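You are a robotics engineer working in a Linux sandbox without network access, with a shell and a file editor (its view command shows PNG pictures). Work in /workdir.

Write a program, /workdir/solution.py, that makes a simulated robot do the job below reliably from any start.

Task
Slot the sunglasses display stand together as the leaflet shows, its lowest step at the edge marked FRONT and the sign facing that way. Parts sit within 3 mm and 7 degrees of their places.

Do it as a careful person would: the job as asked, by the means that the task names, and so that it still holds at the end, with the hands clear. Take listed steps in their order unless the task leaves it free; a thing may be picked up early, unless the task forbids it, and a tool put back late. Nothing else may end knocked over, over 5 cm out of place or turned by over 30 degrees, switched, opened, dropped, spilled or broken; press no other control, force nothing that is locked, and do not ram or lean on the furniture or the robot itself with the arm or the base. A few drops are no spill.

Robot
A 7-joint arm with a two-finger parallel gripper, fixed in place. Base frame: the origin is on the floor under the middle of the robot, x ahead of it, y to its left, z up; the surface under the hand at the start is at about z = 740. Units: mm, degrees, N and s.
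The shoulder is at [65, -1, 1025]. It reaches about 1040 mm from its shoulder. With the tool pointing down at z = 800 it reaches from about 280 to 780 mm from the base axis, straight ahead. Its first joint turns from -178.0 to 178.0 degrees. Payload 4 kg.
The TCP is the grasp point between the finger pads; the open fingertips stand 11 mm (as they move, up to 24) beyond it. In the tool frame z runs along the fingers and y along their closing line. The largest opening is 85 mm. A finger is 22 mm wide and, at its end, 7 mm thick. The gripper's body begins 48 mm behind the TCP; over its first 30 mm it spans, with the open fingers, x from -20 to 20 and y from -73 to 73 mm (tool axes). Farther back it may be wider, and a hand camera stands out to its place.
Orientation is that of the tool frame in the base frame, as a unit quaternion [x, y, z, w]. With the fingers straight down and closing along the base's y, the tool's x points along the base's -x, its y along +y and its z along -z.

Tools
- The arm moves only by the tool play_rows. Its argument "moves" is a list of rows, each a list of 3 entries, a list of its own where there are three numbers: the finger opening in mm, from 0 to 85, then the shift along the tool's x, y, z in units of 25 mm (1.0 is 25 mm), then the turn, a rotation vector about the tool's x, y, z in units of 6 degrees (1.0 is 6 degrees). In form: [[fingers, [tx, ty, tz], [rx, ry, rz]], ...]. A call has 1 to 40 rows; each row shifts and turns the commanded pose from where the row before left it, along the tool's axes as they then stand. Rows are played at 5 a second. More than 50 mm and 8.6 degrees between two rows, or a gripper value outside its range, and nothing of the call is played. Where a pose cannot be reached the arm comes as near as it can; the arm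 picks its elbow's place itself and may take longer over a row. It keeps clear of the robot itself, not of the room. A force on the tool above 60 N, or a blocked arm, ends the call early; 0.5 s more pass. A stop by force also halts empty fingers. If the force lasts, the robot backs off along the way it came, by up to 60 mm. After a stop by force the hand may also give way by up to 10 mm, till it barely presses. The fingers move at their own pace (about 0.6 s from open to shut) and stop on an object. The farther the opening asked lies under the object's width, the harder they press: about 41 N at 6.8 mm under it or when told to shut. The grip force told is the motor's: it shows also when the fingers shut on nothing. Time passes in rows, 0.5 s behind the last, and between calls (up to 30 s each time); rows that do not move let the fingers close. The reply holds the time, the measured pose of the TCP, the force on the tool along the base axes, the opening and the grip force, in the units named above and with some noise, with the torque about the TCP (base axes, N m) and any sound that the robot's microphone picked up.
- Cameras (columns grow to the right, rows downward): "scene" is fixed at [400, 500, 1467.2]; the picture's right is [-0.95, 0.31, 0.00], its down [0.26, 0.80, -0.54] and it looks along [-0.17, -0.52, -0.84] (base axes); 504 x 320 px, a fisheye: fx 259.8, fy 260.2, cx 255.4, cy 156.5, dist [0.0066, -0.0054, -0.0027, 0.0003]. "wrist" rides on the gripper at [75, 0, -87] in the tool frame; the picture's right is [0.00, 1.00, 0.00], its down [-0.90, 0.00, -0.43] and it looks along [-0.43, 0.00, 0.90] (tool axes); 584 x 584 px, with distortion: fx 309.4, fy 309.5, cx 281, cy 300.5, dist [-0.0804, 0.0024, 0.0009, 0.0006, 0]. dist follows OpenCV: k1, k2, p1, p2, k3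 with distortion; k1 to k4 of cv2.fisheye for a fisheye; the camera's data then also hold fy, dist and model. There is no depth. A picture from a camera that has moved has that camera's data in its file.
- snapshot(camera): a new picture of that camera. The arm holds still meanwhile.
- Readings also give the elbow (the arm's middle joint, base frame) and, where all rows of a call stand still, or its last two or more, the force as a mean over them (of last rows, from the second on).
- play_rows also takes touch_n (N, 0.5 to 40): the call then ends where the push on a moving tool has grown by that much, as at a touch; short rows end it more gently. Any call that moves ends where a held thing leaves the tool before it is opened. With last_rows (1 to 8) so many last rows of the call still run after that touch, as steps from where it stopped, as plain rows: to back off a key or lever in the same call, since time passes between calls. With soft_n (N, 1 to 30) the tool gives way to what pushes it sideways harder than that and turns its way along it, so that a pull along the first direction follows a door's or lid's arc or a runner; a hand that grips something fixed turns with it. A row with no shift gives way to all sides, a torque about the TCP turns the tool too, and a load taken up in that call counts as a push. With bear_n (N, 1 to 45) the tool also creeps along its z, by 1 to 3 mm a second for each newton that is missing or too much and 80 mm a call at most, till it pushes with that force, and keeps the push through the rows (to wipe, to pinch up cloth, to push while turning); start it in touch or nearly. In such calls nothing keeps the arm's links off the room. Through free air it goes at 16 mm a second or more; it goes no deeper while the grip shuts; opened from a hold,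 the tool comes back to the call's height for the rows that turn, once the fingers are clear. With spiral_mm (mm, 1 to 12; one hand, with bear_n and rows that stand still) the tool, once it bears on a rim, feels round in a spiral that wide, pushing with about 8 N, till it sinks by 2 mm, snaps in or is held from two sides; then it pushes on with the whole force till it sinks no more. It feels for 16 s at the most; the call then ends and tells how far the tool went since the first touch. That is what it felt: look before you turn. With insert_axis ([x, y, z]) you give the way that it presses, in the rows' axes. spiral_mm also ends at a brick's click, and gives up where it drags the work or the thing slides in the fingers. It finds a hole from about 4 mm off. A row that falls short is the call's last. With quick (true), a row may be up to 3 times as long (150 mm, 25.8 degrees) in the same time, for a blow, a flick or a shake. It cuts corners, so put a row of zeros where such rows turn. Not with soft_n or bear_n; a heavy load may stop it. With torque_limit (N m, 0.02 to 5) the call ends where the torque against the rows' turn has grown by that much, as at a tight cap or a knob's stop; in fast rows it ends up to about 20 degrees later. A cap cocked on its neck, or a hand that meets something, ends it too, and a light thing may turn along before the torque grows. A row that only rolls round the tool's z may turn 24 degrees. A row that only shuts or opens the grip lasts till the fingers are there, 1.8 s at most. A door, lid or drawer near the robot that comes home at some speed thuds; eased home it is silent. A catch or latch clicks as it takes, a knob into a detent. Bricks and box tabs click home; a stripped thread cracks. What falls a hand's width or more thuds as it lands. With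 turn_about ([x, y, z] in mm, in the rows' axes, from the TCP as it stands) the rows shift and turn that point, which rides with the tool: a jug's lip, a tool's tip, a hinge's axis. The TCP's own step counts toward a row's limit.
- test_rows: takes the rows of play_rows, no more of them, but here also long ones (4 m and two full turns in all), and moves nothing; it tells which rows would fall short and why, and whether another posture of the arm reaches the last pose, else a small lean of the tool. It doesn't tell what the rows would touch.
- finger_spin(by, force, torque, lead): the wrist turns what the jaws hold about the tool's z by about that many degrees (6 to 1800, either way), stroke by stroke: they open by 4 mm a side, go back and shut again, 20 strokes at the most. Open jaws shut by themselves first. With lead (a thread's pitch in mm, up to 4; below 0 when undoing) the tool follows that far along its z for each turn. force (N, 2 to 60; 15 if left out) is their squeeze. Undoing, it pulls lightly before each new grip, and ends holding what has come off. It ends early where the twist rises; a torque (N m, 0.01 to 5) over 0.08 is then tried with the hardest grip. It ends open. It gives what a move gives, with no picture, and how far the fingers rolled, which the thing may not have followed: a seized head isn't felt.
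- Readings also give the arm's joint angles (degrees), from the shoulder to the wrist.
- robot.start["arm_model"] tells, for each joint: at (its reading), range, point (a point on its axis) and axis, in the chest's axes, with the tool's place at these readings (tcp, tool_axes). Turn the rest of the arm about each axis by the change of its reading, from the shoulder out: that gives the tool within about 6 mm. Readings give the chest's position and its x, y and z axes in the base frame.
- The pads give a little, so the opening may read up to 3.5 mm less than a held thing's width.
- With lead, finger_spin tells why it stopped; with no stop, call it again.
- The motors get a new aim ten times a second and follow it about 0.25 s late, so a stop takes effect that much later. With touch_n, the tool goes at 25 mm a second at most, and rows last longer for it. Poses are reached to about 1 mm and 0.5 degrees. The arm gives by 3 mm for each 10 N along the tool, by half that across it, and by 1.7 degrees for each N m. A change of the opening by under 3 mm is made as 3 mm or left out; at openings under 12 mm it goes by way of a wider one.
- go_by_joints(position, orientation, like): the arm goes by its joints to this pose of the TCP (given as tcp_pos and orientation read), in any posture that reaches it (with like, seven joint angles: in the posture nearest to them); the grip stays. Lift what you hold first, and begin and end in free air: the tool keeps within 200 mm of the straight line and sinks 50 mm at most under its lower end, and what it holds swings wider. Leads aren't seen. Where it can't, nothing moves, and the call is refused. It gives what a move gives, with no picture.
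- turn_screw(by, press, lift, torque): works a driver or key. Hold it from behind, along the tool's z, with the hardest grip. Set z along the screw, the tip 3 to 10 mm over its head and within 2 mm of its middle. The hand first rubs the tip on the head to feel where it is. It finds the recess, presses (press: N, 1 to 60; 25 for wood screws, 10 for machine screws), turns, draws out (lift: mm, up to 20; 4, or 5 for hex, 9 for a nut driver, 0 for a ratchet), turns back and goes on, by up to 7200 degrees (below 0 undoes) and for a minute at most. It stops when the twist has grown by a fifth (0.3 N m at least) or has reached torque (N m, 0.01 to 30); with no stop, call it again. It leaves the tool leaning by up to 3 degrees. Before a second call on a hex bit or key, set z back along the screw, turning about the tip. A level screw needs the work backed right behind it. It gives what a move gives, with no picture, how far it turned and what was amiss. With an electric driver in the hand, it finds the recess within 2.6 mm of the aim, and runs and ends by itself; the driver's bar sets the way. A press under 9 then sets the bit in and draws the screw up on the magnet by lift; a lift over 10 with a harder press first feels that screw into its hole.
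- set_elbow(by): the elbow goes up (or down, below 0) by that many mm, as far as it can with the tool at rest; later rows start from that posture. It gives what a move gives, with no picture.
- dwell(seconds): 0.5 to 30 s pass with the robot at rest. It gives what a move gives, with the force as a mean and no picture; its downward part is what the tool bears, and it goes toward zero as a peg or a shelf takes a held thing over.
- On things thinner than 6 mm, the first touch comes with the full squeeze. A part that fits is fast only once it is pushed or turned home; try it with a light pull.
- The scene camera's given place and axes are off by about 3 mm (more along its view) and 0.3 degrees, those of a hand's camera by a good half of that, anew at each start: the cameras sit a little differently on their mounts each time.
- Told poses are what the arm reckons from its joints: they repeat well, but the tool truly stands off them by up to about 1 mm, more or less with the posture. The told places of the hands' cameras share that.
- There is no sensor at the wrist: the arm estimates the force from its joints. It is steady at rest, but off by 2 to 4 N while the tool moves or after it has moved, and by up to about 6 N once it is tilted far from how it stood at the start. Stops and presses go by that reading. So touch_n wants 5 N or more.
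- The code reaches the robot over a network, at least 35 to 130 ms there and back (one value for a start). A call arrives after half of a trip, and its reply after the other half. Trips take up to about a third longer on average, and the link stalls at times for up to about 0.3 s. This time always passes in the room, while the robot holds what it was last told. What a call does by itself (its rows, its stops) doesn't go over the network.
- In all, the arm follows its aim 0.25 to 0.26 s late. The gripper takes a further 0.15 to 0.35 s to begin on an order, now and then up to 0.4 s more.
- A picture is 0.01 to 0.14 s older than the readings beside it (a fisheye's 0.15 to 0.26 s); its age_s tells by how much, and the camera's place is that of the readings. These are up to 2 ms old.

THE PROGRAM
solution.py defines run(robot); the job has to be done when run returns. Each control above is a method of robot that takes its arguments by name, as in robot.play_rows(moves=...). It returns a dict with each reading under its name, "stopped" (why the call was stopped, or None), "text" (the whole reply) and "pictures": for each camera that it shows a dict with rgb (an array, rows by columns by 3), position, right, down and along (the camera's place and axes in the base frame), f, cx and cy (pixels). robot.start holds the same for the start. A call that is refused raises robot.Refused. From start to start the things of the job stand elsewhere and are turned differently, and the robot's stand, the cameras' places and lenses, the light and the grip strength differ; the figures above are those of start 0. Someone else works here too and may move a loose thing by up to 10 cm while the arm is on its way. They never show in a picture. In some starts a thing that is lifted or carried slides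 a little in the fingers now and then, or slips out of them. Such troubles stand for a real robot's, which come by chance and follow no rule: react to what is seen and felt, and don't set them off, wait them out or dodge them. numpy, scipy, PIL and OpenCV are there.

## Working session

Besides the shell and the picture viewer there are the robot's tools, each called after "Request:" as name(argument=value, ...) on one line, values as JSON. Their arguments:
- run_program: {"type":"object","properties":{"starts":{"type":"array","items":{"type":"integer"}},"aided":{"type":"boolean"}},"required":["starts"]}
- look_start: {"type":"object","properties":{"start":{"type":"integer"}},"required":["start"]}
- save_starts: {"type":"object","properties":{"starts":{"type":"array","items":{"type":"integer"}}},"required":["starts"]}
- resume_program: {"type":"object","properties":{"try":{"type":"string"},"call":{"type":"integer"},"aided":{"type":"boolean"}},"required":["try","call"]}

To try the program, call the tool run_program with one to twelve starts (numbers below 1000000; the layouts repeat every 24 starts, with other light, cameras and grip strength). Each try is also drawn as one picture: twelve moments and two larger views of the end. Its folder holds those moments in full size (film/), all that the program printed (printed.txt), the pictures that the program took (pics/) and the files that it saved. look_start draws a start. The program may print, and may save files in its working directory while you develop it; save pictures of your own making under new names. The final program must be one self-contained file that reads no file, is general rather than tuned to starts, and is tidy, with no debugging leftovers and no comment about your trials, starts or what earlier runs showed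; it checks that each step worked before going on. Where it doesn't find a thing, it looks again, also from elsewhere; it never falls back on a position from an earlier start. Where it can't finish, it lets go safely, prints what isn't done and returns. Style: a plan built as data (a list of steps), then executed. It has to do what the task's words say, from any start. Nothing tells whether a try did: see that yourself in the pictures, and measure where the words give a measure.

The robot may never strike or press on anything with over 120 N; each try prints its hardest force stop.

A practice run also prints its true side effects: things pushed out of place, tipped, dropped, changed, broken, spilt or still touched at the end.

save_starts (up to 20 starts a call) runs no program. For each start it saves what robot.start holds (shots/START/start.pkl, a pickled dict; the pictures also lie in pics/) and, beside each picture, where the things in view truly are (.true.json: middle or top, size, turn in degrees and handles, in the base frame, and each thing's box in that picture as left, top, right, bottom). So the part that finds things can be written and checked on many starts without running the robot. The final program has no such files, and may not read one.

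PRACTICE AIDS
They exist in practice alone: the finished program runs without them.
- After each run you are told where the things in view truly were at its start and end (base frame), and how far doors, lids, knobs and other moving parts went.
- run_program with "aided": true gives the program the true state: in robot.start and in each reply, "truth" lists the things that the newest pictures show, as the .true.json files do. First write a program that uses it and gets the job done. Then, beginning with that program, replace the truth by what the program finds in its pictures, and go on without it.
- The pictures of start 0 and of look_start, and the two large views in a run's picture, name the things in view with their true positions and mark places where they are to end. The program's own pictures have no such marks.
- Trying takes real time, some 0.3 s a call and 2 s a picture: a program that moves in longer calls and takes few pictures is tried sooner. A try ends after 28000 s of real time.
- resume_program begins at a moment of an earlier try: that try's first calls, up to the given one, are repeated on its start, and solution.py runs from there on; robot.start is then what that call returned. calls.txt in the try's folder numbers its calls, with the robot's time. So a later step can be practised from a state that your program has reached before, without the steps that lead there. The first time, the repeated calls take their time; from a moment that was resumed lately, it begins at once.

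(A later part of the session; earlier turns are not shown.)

```bash
cd /workdir; cat src/00_head.py src/10_geometry.py src/20_kit.py
```

```text
"""Slots the sunglasses display stand together."""

import collections
import contextlib
import functools
import itertools

import cv2
import numpy as np
from scipy.ndimage import gaussian_filter1d, grey_dilation
from scipy.sparse.csgraph import dijkstra
from scipy.spatial import ConvexHull
from scipy.spatial.transform import Rotation


class Trouble(Exception):
    """A step did not work out; it may be tried again."""


# ---------------------------------------------------------------- poses

X, Y, Z = np.eye(3)


def pose(shift=(0, 0, 0), turn=(0, 0, 0)):
    """A 4 x 4 pose from a shift (mm) and a rotation vector (degrees)."""
    out = np.eye(4)
    out[:3, :3] = cv2.Rodrigues(np.radians(np.array(turn, float)))[0]
    out[:3, 3] = shift
    return out


def flat(x, y, z, yaw=0.0):
    return pose((x, y, z), (0, 0, yaw))


HALF_TURN = flat(0, 0, 0, 180)


def pose_of(axes, origin):
    out = np.eye(4)
    out[:3, :3] = axes
    out[:3, 3] = origin
    return out


def inverse(frame):
    return pose_of(frame[:3, :3].T, -frame[:3, :3].T @ frame[:3, 3])


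def apply(frame, points):
    return np.asarray(points, float) @ frame[:3, :3].T + frame[:3, 3]


def turn_of(frame):
    return Rotation.from_matrix(frame[:3, :3]).as_rotvec(degrees=True)


def yaw_of(vector):
    return float(np.degrees(np.arctan2(vector[1], vector[0])))


def heading(yaw):
    return np.array([np.cos(np.radians(yaw)), np.sin(np.radians(yaw)), 0.0])


def unit(vector):
    return np.asarray(vector, float) / np.linalg.norm(vector)


def shifted(frame, shift):
    """The frame moved along the robot's base axes."""
    return pose_of(frame[:3, :3], frame[:3, 3] + shift)


def gap(one, other):
    """Distance (mm) and angle (degrees) between two poses, or arrays of them."""
    trace = (one[..., :3, :3] * other[..., :3, :3]).sum((-1, -2))
    return (np.linalg.norm(one[..., :3, 3] - other[..., :3, 3], axis=-1),
            np.degrees(np.arccos(np.clip((trace - 1) / 2, -1, 1))))


def way_length(one, other):
    distance, angle = gap(one, other)
    return distance + 3.0 * angle


def between(one, other, share):
    turn = turn_of(inverse(one) @ other) * share
    return shifted(one @ pose(turn=turn), (other[:3, 3] - one[:3, 3]) * share)


def hand_pose(position, yaw, lean=0.0):
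    """Fingers down, camera toward yaw; lean swings the fingertips toward the camera's side."""
    return flat(*position, yaw) @ pose(turn=(180, 0, 0)) @ pose(turn=(0, lean, 0))


# ---------------------------------------------------------------- shapes

def box(xs, ys, zs):
    """A convex solid as its corners."""
    return np.array(list(itertools.product(xs, ys, zs)), float)


def prism(outline, half):
    """A convex solid from an outline in x and z, half thick to either side."""
    return np.array([(x, y, z) for x, z in outline for y in (-half, half)], float)


def mirrored(outline):
    return list(outline) + [(-x, z) for x, z in reversed(outline)]


def ring(points):
    return list(zip(points, list(points[1:]) + [points[0]]))


def arc(centre, radius, first, last, steps=4):
    angles = np.radians(np.linspace(first, last, steps + 1))
    return [(centre[0] + radius * np.cos(a), centre[1] + radius * np.sin(a)) for a in angles]


def plate_edges(outline, half, across=()):
    """The edges round both faces of a plate, and those across it at the given corners."""
    rims = [ring([(x, y, z) for x, z in outline]) for y in (-half, half)]
    return rims[0] + rims[1] + [((x, -half, z), (x, half, z)) for x, z in across]


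class Shape:
    """A rigid thing: points along the edges that a camera sees, and convex solids."""

    def __init__(self, edges, solids, spacing=3.0):
        points, tangents = [np.zeros((0, 3))], [np.zeros((0, 3))]
        for first, last in np.array(edges, float).reshape(-1, 2, 3):
            length = np.linalg.norm(last - first)
            if length > 3.5:
                count = max(int(length / spacing), 4 if length > 5.5 else 1)
                along = 1.3 + (length - 2.6) * (np.arange(count) + 0.5) / count
                points.append(first + np.outer(along, unit(last - first)))
                tangents.append(np.tile(unit(last - first), (count, 1)))
        self.points, self.tangents = np.vstack(points), np.vstack(tangents)
        self.solids = solids
        faces = [np.unique(ConvexHull(s).equations.round(6), axis=0) for s in solids]
        most = max(len(f) for f in faces)
        self.faces = np.array([np.vstack([f] + [f[:1]] * (most - len(f))) for f in faces])
        self.corners = np.vstack(solids)
        self.low, self.high = self.corners.min(0), self.corners.max(0)
        self.middle = (self.low + self.high) / 2
        self.radius = np.linalg.norm(self.corners - self.middle, axis=1).max()

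    def skin(self):
        """Points along the edges of the solids."""
        points = [self.corners]
        for solid, faces in zip(self.solids, self.faces):
            on = np.abs(solid @ faces[:, :3].T + faces[:, 3]) < 1e-2
            on = on[:, np.unique(faces, axis=0, return_index=True)[1]]
            for i, j in itertools.combinations(range(len(solid)), 2):
                if (on[i] & on[j]).sum() > 1:
                    length = np.linalg.norm(solid[i] - solid[j])
                    points.append(np.linspace(solid[i], solid[j], min(int(length / 5), 30) + 2)[1:-1])
        return np.vstack(points)

    def nearness(self, points, limit):
        """The least distance of any of the points from the shape, up to the limit."""
        near = points[((points > self.low - limit) & (points < self.high + limit)).all(1)]
        return min(self.distance(near).min(), limit) if len(near) else limit

    def heights(self, points):
        return np.tensordot(points, self.faces[..., :3], (-1, -1)) + self.faces[..., 3]

    def distance(self, points):
        """How far points lie outside the shape, at least; below 0 inside."""
        return self.heights(points).max(-1).min(-1)

    def hides(self, points, eye, margin):
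        """Which points are hidden from the eye by the shape, grown by the margin."""
        start, end = self.heights(points) - margin, self.heights(eye) - margin
        cut = start / np.where(np.abs(start - end) < 1e-9, 1e-9, start - end)
        enters = np.where(start > 0, np.where(end > 0, 2.0, cut), 0.0).max(-1)
        leaves = np.where((end > 0) & (start <= 0), cut, 1.0).min(-1)
        return (enters < leaves).any(-1)


class Plate(Shape):
    """A flat shape in x and z, with points spread evenly over its face."""

    def __init__(self, outline, half, across, solids, holes=()):
        rims = [edge for hole in holes for edge in plate_edges(hole, half)]
        super().__init__(plate_edges(outline, half, across) + rims, solids)
        counts = np.arange(170) + 0.5
        spread = np.c_[counts / len(counts), np.full(len(counts), 0.5), counts * 0.618034 % 1]
        contours = [np.array(contour, np.float32) for contour in (outline, *holes)]
        self.face = np.array([
            (x, y, z) for x, y, z in self.low + spread * (self.high - self.low)
            if sum(cv2.pointPolygonTest(contour, (x, z), False) > 0 for contour in contours) == 1])


def clearance(shape, place, others, limit, least=-np.inf):
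    """The room between a shape and other things (shape, pose), exact between least and limit."""
    for other, where in others:
        if limit < least:
            break
        relative = inverse(where) @ place
        middle = apply(relative, shape.middle)
        if np.linalg.norm(middle - middle.clip(other.low, other.high)) < shape.radius + limit:
            limit = other.nearness(apply(relative, shape.skin), limit)
            limit = shape.nearness(apply(inverse(relative), other.skin), limit)
    return limit
# ---------------------------------------------------------------- the kit
# Each part's frame has x along its length, y through its thickness, z up from its foot.

TABLE_Z = 740.0
HALF = 3.0
BASE_TOP = 18.0
BOARD_TOP = 12.0
SPAN = 70.0
TAB = 13.2
STEPS = ((-78, -56, 53.5), (-34, -12, 91.5), (10, 32, 129.5), (54, 66, 171.5))
NOTCH_HALF = 3.6
SIDE_NOTCH = 14.0
CROSS_NOTCH = 16.0
SEAT = 22.0
REST_SLOT = 12.0
SIDE_FOOT = 6.6
CROSS_FOOT = -29.1

# A holder on a parts board: two pairs of blocks at -x and x, along a slot at y.
Holder = collections.namedtuple("Holder", "x y half height")
RAIL_HOLDERS = [Holder(50, y, 7, 10) for y in (-20, 38, 96)]
SIDE_HOLDERS = [Holder(45, y, 12, 22) for y in (5, 85)]
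SIGN_HOLDERS = [Holder(50, -80, 7, 10)]


def make_base():
    corners = ((93, 76), (-93, 76), (-93, -76), (93, -76))
    outline = [p for k, c in enumerate(corners) for p in arc(c, 12, 90 * k, 90 * k + 90)]
    edges = ring([(x, y, BASE_TOP) for x, y in outline])
    for x, y in itertools.product((-SPAN, SPAN), (-45, 45)):
        edges += ring([(x + 3.6 * i, y + 18.7 * j, BASE_TOP)
                       for i, j in ((-1, -1), (1, -1), (1, 1), (-1, 1))])
    solids = [box((-105, 105), (-88, 88), (0, SIDE_FOOT))]
    solids += [box(xs, (-88, 88), (0, BASE_TOP)) for xs in ((-105, -73.6), (-66.4, 66.4), (73.6, 105))]
    solids += [box((-105, 105), ys, (0, BASE_TOP)) for ys in ((-88, -63.7), (-26.3, 26.3), (63.7, 88))]
    return Shape(edges, solids, 4.0)


def make_side():
    outline, across, solids = [], [], []
    ends = [first for first, _, _ in STEPS[1:]] + [78]
    for (first, notch, top), last in zip(STEPS, ends):
        floor, left, right = top - SIDE_NOTCH, notch - NOTCH_HALF, notch + NOTCH_HALF
        outline += [(first, top), (left - 1, top), (left, top - 3), (left, floor),
                    (right, floor), (right, top - 3), (right + 1, top), (last, top)]
        across += [(first, top), (left - 1, top), (right + 1, top)]
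        solids += [box((first, left), (-HALF, HALF), (TAB, top)),
                   box((right, min(last + 1, 78)), (-HALF, HALF), (TAB, top)),
                   box((first, 78), (-HALF, HALF), (TAB, floor))]
    foot = [(78, TAB), (63, TAB), (63, 3), (61, 0), (29, 0), (27, 3), (27, TAB)]
    solids += [box((x - 18, x + 18), (-HALF, HALF), (0, TAB + 1)) for x in (-45, 45)]
    return Plate(outline + mirrored(foot), HALF, across + [(78, STEPS[-1][2])], solids,
                 [arc((36, 61), 20, 0, 360, 18)[:-1]])


def make_cross(height, radius, seat):
    """A rail or the sign: a plate with two notches from below, and a seat on top or none."""
    left, right = SPAN - NOTCH_HALF, SPAN + NOTCH_HALF
    half = [(left - 1, 0), (left, 3), (left, CROSS_NOTCH), (right, CROSS_NOTCH), (right, 3),
            (right + 1, 0)] + arc((92 - radius, radius), radius, -90, 0, 2)
    half += arc((92 - radius, height - radius), radius, 0, 90, 3)
    across = [(92 - 0.03 * radius, height - 0.8 * radius)]
    if seat:
        half += [(13, height), (12, height - 2), (12, SEAT)]
        across += [(13, height)]
    top = [(92, height - radius), (92 - radius, height)]
    solids = [box((-left, left), (-HALF, HALF), (0, SEAT if seat else height))]
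    for way in (-1, 1):
        inner = 12 if seat else 0
        solids += [prism([(way * x, z) for x, z in piece], HALF) for piece in (
            [(inner, height), (inner, CROSS_NOTCH), (92, CROSS_NOTCH)] + top,
            [(right, 0), (92 - radius, 0), (92, radius), (92, CROSS_NOTCH + 1), (right, CROSS_NOTCH + 1)])]
    return Plate(mirrored(half), HALF, mirrored(across), solids)


def make_rest():
    """A slotted block under a wedge that overhangs it a little; its two gables are flat."""
    half = [(10.2, 0), (10.2, 17.5), (10.9, 19.2), (4, 38.7), (2.8, 39.8)]
    edges = plate_edges(mirrored(half), 9.75, mirrored([(10.8, 18.6), (3.5, 39.5)]))
    slot = mirrored([(9.75, 0), (3.9, 0), (3.4, 2), (3.4, REST_SLOT)])
    for x in (-10.2, 10.2):
        points = [(x, y, z) for y, z in slot]
        edges += list(zip(points, points[1:]))
    return Shape(edges, [prism(mirrored(half[:2] + [(10.2, 20)]), 9.75),
                         prism(mirrored([(10.3, 17.7)] + half[2:]), 9.75)], 2.0)


def make_board(holders):
    """A parts board with blocks that hold plates upright."""
    def rim(xs, ys, z):
        return ring([(xs[i], ys[j], z) for i, j in ((0, 0), (1, 0), (1, 1), (0, 1))])

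    solids = [box((-125, 125), (-125, 125), (0, BOARD_TOP))]
    edges = rim((-125, 125), (-125, 125), BOARD_TOP)
    for (x, y, half, height), i, j in itertools.product(holders, (-1, 1), (-1, 1)):
        xs, ys = (i * x - half, i * x + half), (y + j * 3.6, y + j * 11.6)
        solids.append(box(xs, ys, (BOARD_TOP, BOARD_TOP + height)))
        edges += rim(xs, ys, BOARD_TOP + height)
    return Shape(edges, solids, 5.0)


def make_leaflet():
    """A folded sheet that stands like a tent; its frame lies in the middle of its front foot."""
    front = ring([(-210, 0, 0), (210, 0, 0), (210, 96, 265), (-210, 96, 265)])
    tent = [(x, y, z) for x in (-210, 210) for y, z in ((0, 0), (96, 265), (193, 0))]
    return Shape(front, [np.array(tent, float)], 8.0)


def stance(shape, turn):
    """The pose in which a shape, so turned, rests on a level with its middle over the origin."""
    turned = pose(turn=turn)
    x, y, _ = apply(turned, shape.middle)
    return shifted(turned, (-x, -y, -apply(turned, shape.corners)[:, 2].min()))


LEAFLET = make_leaflet()
BASE = make_base()
SIDE = make_side()
RAIL = make_cross(30, 3, seat=True)
SIGN = make_cross(66, 5, seat=False)
REST = make_rest()
REST_STANCES = [stance(REST, turn) for turn in ((0, 0, 0), (90, 0, 0), (0, 90, 0), (0, 109, 0))]
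RAIL_BOARD = make_board(RAIL_HOLDERS)
SIDE_BOARD = make_board(SIGN_HOLDERS + SIDE_HOLDERS)


# ---------------------------------------------------------------- the hand

MOUNT = pose_of(Rotation.from_matrix([[0, -0.9027, -0.4302], [1, 0, 0], [0, -0.4302, 0.9027]])
                .as_matrix(), (74.7, 1.55, -88.3))
PAD_LENGTH = 37.5


def fingertip(opening):
    """How far the fingertips stand beyond the TCP."""
    return min(np.sqrt(57.15 ** 2 - (opening / 2 - 4.9) ** 2) - 32.1, 24.0)


@functools.cache
def hand_shape(opening):
    """The fingers, their links and the palm, with the rims of the pads as edges."""
    inner, tip = opening / 2, fingertip(opening)
    edges, solids = [], [box((-20, 20), (-40, 40), (-80, -48))]
    for way in (-1, 1):
        def piece(half, outline):
            return np.array([(x, way * y, z) for x in (-half, half) for y, z in outline])

        root = tip - PAD_LENGTH
        solids += [
            piece(11, [(inner, tip), (inner + 7, tip), (inner + 7, root), (inner, root)]),
            piece(8, [(inner, tip - 3), (inner + 12, tip - 3), (inner + 16, root), (inner, root)]),
            piece(19.5, [(inner + 1, root - 2), (inner + 15, root), (19, -70), (5, -70)]),
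            piece(14, [(inner + 4, root), (inner + 30, root - 6), (inner + 33, root - 14),
                       (62 + inner / 4, -78), (10, -78)])]
        edges += ring([(x, way * inner, z) for x, z in ((11, root), (11, tip), (-11, tip), (-11, root))])
    return Shape(edges, solids, 2.0)


def drum(radius, zs):
    return np.array([(x, y, z) for x, y in arc((0, 0), radius, 0, 360, 10)[:-1] for z in zs])


HAND_BULK = [drum(43, (-78, -90)), drum(55, (-81, -110)), drum(50, (-110, -350)),
             apply(MOUNT, box((-26, 26), (-26, 26), (-34, 4))),
             box((30, 85), (-26, 26), (-150, -105)), box((30, 90), (-52, 52), (-215, -150))]


@functools.cache
def hand_hull(opening):
    """The whole hand, with its camera and the wrist behind it."""
    return Shape([], hand_shape(opening).solids + HAND_BULK)
```

```bash
cd /workdir; cat src/30_vision.py src/35_finding.py
```

```text
# ---------------------------------------------------------------- pictures

class View:
    """A picture of the wrist camera, with its lens, its pose and the state of the hand."""

    def __init__(self, picture, tool, opening):
        self.rgb = np.asarray(picture["rgb"], np.float32)
        axes = np.column_stack([picture[k] for k in ("right", "down", "along")])
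        self.told = pose_of(Rotation.from_matrix(axes).as_matrix(), picture["position"])
        self.camera = self.told
        self.focal = np.array([picture["f"], picture.get("fy", picture["f"])])
        self.centre = np.array([picture["cx"], picture["cy"]])
        self.dist = np.array(picture["dist"], float)
        self.tool, self.opening = tool, opening

    @property
    def eye(self):
        return self.camera[:3, 3]

    def lens(self, local):
        """Pixels of points given in the camera's frame."""
        x, y, z = np.moveaxis(local, -1, 0)
        k1, k2, p1, p2, k3 = self.dist
        x, y = x / np.maximum(z, 1e-3), y / np.maximum(z, 1e-3)
        r2 = x * x + y * y
        gain = 1 + r2 * (k1 + r2 * (k2 + r2 * k3))
        u = x * gain + 2 * p1 * x * y + p2 * (r2 + 2 * x * x)
        v = y * gain + 2 * p2 * x * y + p1 * (r2 + 2 * y * y)
        ahead = (z > 1) & (r2 < 3.2)
        return np.where(ahead[..., None], np.stack([u, v], -1) * self.focal + self.centre, -1e4)

    def project(self, points):
        return self.lens(apply(inverse(self.camera), points))

    def rays(self, pixels):
        """Unit directions, in base axes, through pixels."""
        matrix = np.array([[self.focal[0], 0, self.centre[0]],
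                           [0, self.focal[1], self.centre[1]], [0, 0, 1]])
        plain = cv2.undistortPoints(np.asarray(pixels, float).reshape(-1, 1, 2), matrix, self.dist)
        local = np.c_[plain[:, 0], np.ones(len(plain))]
        return local / np.linalg.norm(local, axis=1, keepdims=True) @ self.camera[:3, :3].T

    def on_level(self, pixels, z):
        rays = self.rays(pixels)
        return self.eye + rays * ((z - self.eye[2]) / np.minimum(rays[:, 2], -1e-3))[:, None]

    def inside(self, pixels, border=3):
        size = np.array(self.rgb.shape[1::-1])
        return ((pixels > border) & (pixels < size - 1 - border)).all(-1)

    def sample(self, image, pixels, beyond=None):
        """Values of an image at pixels, which are an array of rows by columns by 2."""
        border = cv2.BORDER_REPLICATE if beyond is None else cv2.BORDER_CONSTANT
        return cv2.remap(image, pixels.astype(np.float32), None, cv2.INTER_LINEAR,
                         borderMode=border, borderValue=beyond or 0)

    def unhidden(self, points, others):
        """Which points lie in the picture, clear of the other things (shape, pose, margin)."""
        seen = self.inside(self.project(points))
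        for shape, place, margin in others:
            if seen.any():
                back = inverse(place)
                seen[seen] = ~shape.hides(apply(back, points[seen]), apply(back, self.eye), margin)
        return seen


# ---------------------------------------------------------------- fitting shapes to edges

PROFILE_STEP = 0.5
FAINTEST_EDGE = 3.5


class Trace:
    """The edges that a view shows near those of a shape at a supposed pose."""

    def __init__(self, view, shape, place, others, reach):
        seen = view.unhidden(apply(place, shape.points), [(shape, place, -0.15)] + others)
        self.view, self.points = view, shape.points[seen]
        if not seen.any():
            return
        self.pixels = view.project(apply(place, self.points))
        along = view.project(apply(place, self.points + 0.5 * shape.tangents[seen])) - self.pixels
        length = np.linalg.norm(along, axis=1, keepdims=True) + 1e-9
        along /= length
        self.normals = along[:, ::-1] * (1, -1)
        self.weights = np.minimum(length[:, 0] / 0.35, 1.0)
        self.offsets = np.arange(-reach, reach + 0.01, PROFILE_STEP)
        line = self.pixels[:, None] + self.offsets[:, None] * self.normals[:, None]
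        strips = [view.sample(view.rgb, line + k * along[:, None]) for k in (-1.5, 0.0, 1.5)]
        slope = gaussian_filter1d(sum(strips) / 3, 1.5, axis=1, order=1, mode="nearest")
        self.slope = np.linalg.norm(slope, axis=2) / PROFILE_STEP
        sideways = gaussian_filter1d(strips[2] - strips[0], 1.5, axis=1, mode="nearest") / 3
        left, mid, right = self.slope[:, :-2], self.slope[:, 1:-1], self.slope[:, 2:]
        peak = (mid > left) & (mid >= right) & (mid > FAINTEST_EDGE)
        peak &= np.linalg.norm(sideways, axis=2)[:, 1:-1] < 0.6 * mid + 1.0
        vertex = 0.5 * (left - right) / np.minimum(left - 2 * mid + right, -1e-6)
        self.peaks = np.where(peak, self.offsets[1:-1] + vertex * PROFILE_STEP, 1e3)
        self.strength = np.where(peak, mid / (mid + 8.0), 0.0)

    def moves(self, local):
        """How far each point moves across its edge with the shape at this pose to the camera."""
        return ((self.view.lens(apply(local, self.points)) - self.pixels) * self.normals).sum(1)

    def nearest(self, moves):
        index = np.abs(self.peaks - moves[:, None]).argmin(1)[:, None]
        found = np.take_along_axis(self.peaks, index, 1)[:, 0]
        return found - moves, np.take_along_axis(self.strength, index, 1)[:, 0] * self.weights

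    def scores(self, moves, blur):
        """For rows of moves, how well the points would lie on edges."""
        size = 2 * int(2.5 * blur / PROFILE_STEP) + 1
        bell = ((np.arange(size) - size // 2) * PROFILE_STEP / blur) ** 2 / 2
        table = np.exp(grey_dilation(np.log(self.strength + 1e-4), structure=-bell[None]))
        table = np.pad(table * self.weights[:, None], ((0, 0), (1, 1)))
        index = np.rint((moves - self.offsets[0]) / PROFILE_STEP).astype(int)
        return table[np.arange(len(table)), index.clip(0, table.shape[1] - 1)].sum(1)


class Match:
    """The outcome of a fit: its values, the edge points in view and the share of them that matched.

    worst is that share among the edges that tell of a shift in the least supported direction.
    """

    def __init__(self, values, points=0, share=0.0, worst=0.0):
        self.values, self.points, self.share, self.worst = values, points, share, worst
        self.score, self.good = share + 0.5 * worst, False


def align(sights, model, doubt, search=True):
    """Finds the values that lay shapes on the edges in pictures.

    sights lists (view, shape, other things); model(values) gives each shape's pose to its
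    camera; doubt is the standard deviation of each value about zero. The first three are a shift.
    """
    doubt = np.asarray(doubt, float)
    free = np.flatnonzero(doubt > 0)
    values, random = np.zeros(len(doubt)), np.random.default_rng(0)

    def trace(reach):
        traces = [Trace(view, shape, view.camera @ local, others, reach)
                  for (view, shape, others), local in zip(sights, model(values))]
        used = [i for i, t in enumerate(traces) if len(t.points)]

        def moves(at):
            locals_ = model(at)
            return [traces[i].moves(locals_[i]) for i in used]

        nudged = [moves(values + 1e-3 * doubt * (np.arange(len(doubt)) == k)) for k in free]
        slopes = [np.column_stack(column) / 1e-3 for column in zip(*nudged)]
        return [traces[i] for i in used], slopes, moves

    for width in (1.0, 0.3) if search else ():
        traces, slopes, _ = trace(2)
        if not traces:
            return Match(values)
        sway = width * np.percentile(np.linalg.norm(np.vstack(slopes), axis=1), 80)
        traces, slopes, _ = trace(np.clip(np.ceil(3 * sway) + 4, 6, 70))
        best = np.zeros((1, len(free)))
        for scatter in (1.0, 0.45, 0.2, 0.1):
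            tried = np.repeat(best, 1200 // len(best), axis=0)
            tried = np.vstack([best, tried + random.normal(0, width * scatter, tried.shape)])
            blur = max(0.9, 0.35 * sway * scatter)
            score = sum(t.scores(tried @ s.T, blur) for t, s in zip(traces, slopes))
            score = score * (1 - 0.01 * ((tried + values[free] / doubt[free]) ** 2).sum(1))
            best = tried[np.argsort(-score)[:20]]
        values[free] += best[0] * doubt[free]

    for widths in ((2.0, 1.4, 1.0), (1.0, 0.7, 0.6, 0.6)):
        traces, slopes, moves = trace(6)
        if not traces:
            return Match(values)
        slope = np.vstack(slopes)
        for width in widths:
            miss, weight = np.hstack([t.nearest(m) for t, m in zip(traces, moves(values))])
            weight = weight * np.exp(-0.5 * (miss / (1.5 * width)) ** 2)
            known = slope.T @ (slope * weight[:, None]) + np.eye(len(free))
            step = np.linalg.solve(known, slope.T @ (weight * miss) - values[free] / doubt[free])
            values[free] += step * doubt[free]
    counts, matched = np.hstack([t.weights for t in traces]), np.abs(miss) < 1.2
    shifts = (slope / doubt[free])[:, free < 3]
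    shifts /= np.sqrt((shifts ** 2).sum(1).mean())
    told, possible = (shifts.T @ (shifts * weights[:, None]) + np.eye(shifts.shape[1])
                      for weights in (counts * matched, counts))
    worst = np.linalg.eigvals(np.linalg.solve(possible, told)).real.min()
    return Match(values, counts.sum(), counts[matched].sum() / counts.sum(), worst)
# ---------------------------------------------------------------- finding things by colour

# Ranges of log(red / green), log(green / blue) and log(green), each against the table's colour.
COLOURS = {
    "table": ((-0.13, 0.05), (-0.08, 0.12), (-0.9, 0.3)),
    "brown": ((0.2, 0.62), (-0.1, 0.25), (-1.4, -0.12)),
    "wood": ((0.1, 0.45), (0.09, 0.4), (-0.3, 2)),
    "white": ((0.03, 0.2), (-0.2, 0.06), (0.08, 2)),
    "cream": ((0.1, 0.26), (-0.2, 0.08), (-0.1, 2)),
    "teal": ((-2, -0.19), (-0.25, 0.3), (-3, 0.15)),
    "grey": ((0.06, 0.23), (-0.2, 0.1), (-4, -0.3)),
    "black": ((0.0, 0.45), (-0.2, 0.5), (-4, -1.1)),
    "red": ((0.66, 4), (-0.4, 0.7), (-2.0, 0.3)),
    "yellow": ((0.0, 0.62), (0.72, 5), (-1.0, 2)),
    "blue": ((-3, 0.05), (-3, -0.33), (-2, 0.4)),
}
CLIPPED = 248
CELL = 4.0


def level_points(z):
    x, y = np.meshgrid(np.arange(-400, 1100, CELL), np.arange(-900, 1100, CELL))
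    return np.dstack([x, y, np.full(x.shape, z)])


class Palette:
    """Tells colours apart in any light, by comparing them with the green table."""

    def __init__(self, view):
        rgb = view.rgb.reshape(-1, 3)
        red, green, blue = np.log(rgb + 4).T
        plain = (rgb[:, 1] > 70) & (rgb.max(1) < CLIPPED) & (green - red < 0.35) & (green > blue)
        plain[0] = True
        greenest = np.percentile((green - red)[plain], 85, method="lower")
        self.table = np.median(rgb[plain & (np.abs(green - red - greenest) < 0.04)], axis=0)

    @functools.lru_cache(16)
    def tones(self, view):
        """The measures of COLOURS for each pixel.

        Where red is clipped, the other two tell: little green is red, much blue is white, little
        blue is wood or yellow, and what lies between is glare of no known colour. Yellow that
        is washed out by glare still differs from wood in being less red.
        """
        rgb = cv2.GaussianBlur(view.rgb, (0, 0), 0.7)
        red, green, blue = cv2.split(np.log((rgb + 4) / (self.table + 4)))
        warmth, depth, clipped = red - green, green - blue, rgb > CLIPPED
        depth = np.where(clipped[..., 1], np.maximum(1.5 * depth, -0.15), depth)
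        guess = np.where((depth > -0.08) & (depth < 0.09), np.inf, np.maximum(warmth, 0.15))
        guess[(green < -0.1) & (depth < 0.09)] = 1
        warmth = np.where(clipped[..., 0], guess, warmth)
        depth[(warmth > 0) & (depth > np.maximum(warmth + 0.155, 0.24)) & (green > -0.25)] += 0.5
        return cv2.merge([warmth, depth, green])

    def mask(self, view, *colours):
        found = [cv2.inRange(self.tones(view), *np.array(COLOURS[c], float).T.copy()) for c in colours]
        return np.max(found, axis=0).astype(np.float32) / 255

    def share(self, view, points, *colours):
        """How many of the points show one of the colours."""
        return view.sample(self.mask(view, *colours), view.project(points)[None], 0).mean()

    def chart(self, views, colour, z):
        """Points of a level, and how much each shows the colour (1) or the bare table (-1)."""
        points = level_points(z)
        votes = np.array([view.sample(self.mask(view, colour) - self.mask(view, "table"),
                                      view.project(points), 0) for view in views])
        return points, (votes.sum(0) / np.maximum(np.abs(votes).sum(0), 1)).astype(np.float32)


def find_patches(palette, views, colour, z, inner, outer, yaws, count=1, area=None):
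    """The best places for a rectangle of a colour within a rectangle of bare table.

    The rectangles are given as their ranges of x and y; area tells which points may be a place.
    """
    points, chart = palette.chart(views, colour, z)
    half = int(np.hypot(*np.abs(outer).max(1)) / CELL) + 1
    cells = np.dstack(np.meshgrid(*[np.arange(-half, half + 1) * CELL] * 2))
    scores = []
    for yaw in yaws:
        local = cells @ flat(0, 0, 0, yaw)[:2, :2]
        core, whole = (((local > low) & (local < high)).all(-1)
                       for low, high in (np.transpose(inner), np.transpose(outer)))
        kernel = core / core.sum() - (whole & ~core) / (whole & ~core).sum()
        scores.append(cv2.filter2D(chart, -1, kernel, borderType=cv2.BORDER_CONSTANT))
    scores, places = np.array(scores) * (area(points) if area else 1), []
    for _ in range(count):
        turn, row, column = np.unravel_index(scores.argmax(), scores.shape)
        if scores[turn, row, column] > 0.85:
            places.append(flat(*points[row, column, :2], TABLE_Z, yaws[turn]))
        scores[:, np.linalg.norm(points - points[row, column], axis=2) < 250] = 0
    return places


def table_extent(palette, views, frame):
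    """The lowest and highest x and y of the table that the views show, in the given frame."""
    points = level_points(TABLE_Z)
    chart = np.max([view.sample(palette.mask(view, "table"), view.project(points), 0) for view in views], 0)
    bare = cv2.morphologyEx((chart > 0.5).astype(np.uint8), cv2.MORPH_OPEN, np.ones((7, 7)))
    _, labels, stats, _ = cv2.connectedComponentsWithStats(bare)
    large = 1 + np.flatnonzero(stats[1:, cv2.CC_STAT_AREA] > 0.1 * stats[1:, cv2.CC_STAT_AREA].max())
    local = apply(inverse(frame), points[np.isin(labels, large)])[:, :2]
    return np.percentile(local, (0.1, 99.9), axis=0)


class Blob:
    """A patch of one colour in a view, against which a convex outline can be tried."""

    def __init__(self, palette, view, pixels):
        self.view, self.area, self.centre = view, len(pixels), pixels.mean(0)
        self.point = view.on_level(self.centre, TABLE_Z + 18)[0]
        pad = int(40 * view.focal[0] / np.linalg.norm(self.point - view.eye))
        self.corner = np.maximum(pixels.min(0) - pad, 0)
        right, bottom = pixels.max(0) + pad
        ground = palette.mask(view, "table") + 0.5 * palette.mask(view, "wood") + 0.15
        ground[view.rgb[..., 1] > CLIPPED] = 0
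        self.worth = -ground[self.corner[1]:bottom, self.corner[0]:right]
        self.worth[tuple((pixels - self.corner).T[::-1])] = 0.85

    def outline(self, corners):
        return cv2.convexHull(self.view.project(corners).astype(np.float32))[:, 0]

    def score(self, corners):
        """1 where the outline of these corners covers the blob and no background."""
        inside = np.zeros(self.worth.shape, np.uint8)
        cv2.fillConvexPoly(inside, np.rint((self.outline(corners) - self.corner) * 16).astype(np.int32),
                           1, shift=4)
        return self.worth[inside > 0].sum() / (0.85 * self.area)


def find_blob(palette, view, colour, size, allowed):
    """The patch of a colour that suits a thing of this size (square mm) at an allowed place."""
    mask = cv2.morphologyEx(palette.mask(view, colour).astype(np.uint8), cv2.MORPH_OPEN, np.ones((3, 3)))
    count, labels, stats, centres = cv2.connectedComponentsWithStats(cv2.dilate(mask, np.ones((5, 5))))
    for label in sorted(range(1, count), key=lambda k: -stats[k, cv2.CC_STAT_AREA])[:12]:
        point = view.on_level(centres[label], TABLE_Z + 18)[0]
        pixels = np.argwhere((labels == label) & (mask > 0))[:, ::-1]
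        area = len(pixels) * (apply(inverse(view.camera), point)[2] / view.focal[0]) ** 2
        if 0.15 * size < area < 2.5 * size and allowed(point):
            return Blob(palette, view, pixels)
    return None


def silhouette_places(blobs, shape, stances, levels):
    """Places of a convex thing whose outline fits the blobs, as (score, pose), the best first."""
    lead = max(blobs, key=lambda blob: blob.area)

    def score(place):
        corners = apply(place, shape.corners)
        return np.mean([blob.score(corners) for blob in blobs])

    def centred(stance, level, yaw):
        z = level + apply(stance, shape.corners)[:, 2].mean()
        target = lead.view.on_level(lead.centre, z)[0]
        place = flat(*target[:2], level, yaw) @ stance
        moments = cv2.moments(lead.outline(apply(place, shape.corners)))
        seen = np.array([moments["m10"], moments["m01"]]) / max(moments["m00"], 1e-6)
        return shifted(place, target - lead.view.on_level(seen, z)[0])

    def polished(place):
        best = score(place)
        for size in (4.0, 4.0, 2.0, 2.0, 1.0, 1.0):
            middle = pose(apply(place, shape.middle))
            for step in size * np.vstack([np.eye(3), -np.eye(3)]):
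                tried = middle @ flat(step[0], step[1], 0, 2.5 * step[2]) @ inverse(middle) @ place
                if (value := score(tried)) > best:
                    best, place = value, tried
        return best, place

    found = []
    for stance, level in itertools.product(stances, levels):
        places = [centred(stance, level, yaw) for yaw in range(0, 360, 15)]
        values = np.array([score(place) for place in places])
        peaks = np.flatnonzero((values >= np.roll(values, 1)) & (values >= np.roll(values, -1)))
        found += [polished(places[k]) for k in sorted(peaks, key=lambda k: -values[k])[:3]]
    return sorted(found, key=lambda item: -item[0])


class PlateSearch:
    """Seeks the poses of a plate that cover the most worth in the pixels of some views.

    It handles many poses at once, as their axes and middles. A pose is either free, as when the
    plate leans on something, or grounded: lying or standing on a level.
    """

    def __init__(self, views, worths, shape, levels, random):
        self.views, self.worths, self.shape = views, worths, shape
        self.levels, self.random = levels, random
        self.face = (shape.face - shape.middle).astype(np.float32)
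        patches = []
        for view, worth in zip(views, worths):
            own = (worth > 0.3).astype(np.uint8)
            count, labels = cv2.connectedComponents(cv2.dilate(own, np.ones((11, 11))))
            patches += [(view, np.argwhere(labels * own == label)[:, ::-1]) for label in range(1, count)]
        patches = [patch for patch in patches if len(patch[1]) > 100]
        self.patches = sorted(patches, key=lambda patch: -len(patch[1]))[:8]

    def scores(self, axes, middles):
        foot = middles[:, 2] + (axes[:, 2] @ self.face.T).min(1) - TABLE_Z
        total = -0.05 * np.maximum(-foot, 0) - 0.002 * np.maximum(foot - 25, 0)
        for view, worth in zip(self.views, self.worths):
            back = inverse(view.camera)
            turned, centre = (back[:3, :3] @ axes).astype(np.float32), apply(back, middles)
            distance = np.linalg.norm(centre, axis=1)
            facing = np.abs((turned[:, :, 1] * centre).sum(1)) / distance + HALF / self.shape.middle[2]
            pixels = view.lens(self.face @ turned.transpose(0, 2, 1) + centre[:, None].astype(np.float32))
            size = facing * ((view.eye[2] - TABLE_Z) / distance) ** 2
            total += view.sample(worth, pixels, 0).mean(1) * size
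        return total

    def leading(self, axes, middles, count):
        best = np.argsort(-self.scores(axes, middles))[:count]
        return axes[best], middles[best]

    def guesses(self, view, pixels, grounded, count=1000):
        """Poses in which the plate's length runs through two of the pixels."""
        def now_and_then(values, chance):
            return values * (random.random(count) < chance) * (not grounded)

        random = self.random
        quarters = random.integers(4, size=count)
        if grounded:
            levels = self.levels(view.on_level(pixels.mean(0), TABLE_Z + BOARD_TOP)[0])
            heights = random.choice(levels, count) + np.where(quarters % 2, HALF, self.shape.middle[2])
        else:
            heights = TABLE_Z + HALF + 140 * random.random(count) ** 2.5
        rises = now_and_then(random.normal(0, 20, count), 0.5)
        first, last = (view.on_level(random.choice(pixels, count), heights + way * rises) for way in (-1, 1))
        x, y, z = (last - first).T
        angles = np.c_[np.arctan2(y, x), np.arctan2(-z, np.hypot(x, y)),
                       quarters * np.pi / 2 + now_and_then(random.normal(0, 0.4, count), 0.6)]
        spins = np.outer(now_and_then(random.uniform(-np.pi, np.pi, count), 0.3), Y)
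        return (Rotation.from_euler("ZYX", angles) * Rotation.from_rotvec(spins)).as_matrix(), (first + last) / 2

    def climb(self, axes, middles, sizes, grounded, brood=24):
        """Improves each pose by random steps of falling size."""
        count = len(axes)
        for size in sizes:
            steps = self.random.normal(0, size, (count, brood, 6)) * self.random.random((count, brood, 6)) ** 1.5
            steps[:, 0] = 0
            axes, middles = np.repeat(axes, brood, 0), np.repeat(middles, brood, 0)
            steps = steps.reshape(-1, 2, 3) * ((1.5, 1, 1), (3, 1, 1)) @ axes.transpose(0, 2, 1)
            if grounded:
                steps *= ((1, 1, 0), (0, 0, 1))
            axes = Rotation.from_rotvec(steps[:, 1], degrees=True).as_matrix() @ axes
            middles = middles + steps[:, 0]
            best = np.arange(count) * brood + self.scores(axes, middles).reshape(count, brood).argmax(1)
            axes, middles = axes[best], middles[best]
        return axes, middles

    def places(self, grounded, count):
        """The best poses that differ from each other."""
        if not self.patches:
            return []
        starts = [self.leading(*self.guesses(*patch, grounded), 6) for patch in self.patches]
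        leads = [self.leading(*self.climb(*start, np.geomspace(25, 5, 12), grounded), 2) for start in starts]
        axes, middles = self.leading(*map(np.vstack, zip(*leads)), 8)
        flips = [pose(turn=180 * unit(axis))[:3, :3] for axis in (X, Y, Z, X - Z, X + Z)[:3 if grounded else 5]]
        axes = np.vstack([axes] + [axes[:2] @ flip for flip in flips])
        middles = np.vstack([middles] + [middles[:2]] * len(flips))
        axes, middles = self.climb(axes, middles, np.geomspace(16, 1.5, 28), grounded)
        found = []
        for place in map(pose_of, *self.leading(axes, middles, len(axes))):
            if all(max(gap(place, other)) > 5 for other in found):
                found.append(place)
        return [place @ pose(-self.shape.middle) for place in found[:count]]
```

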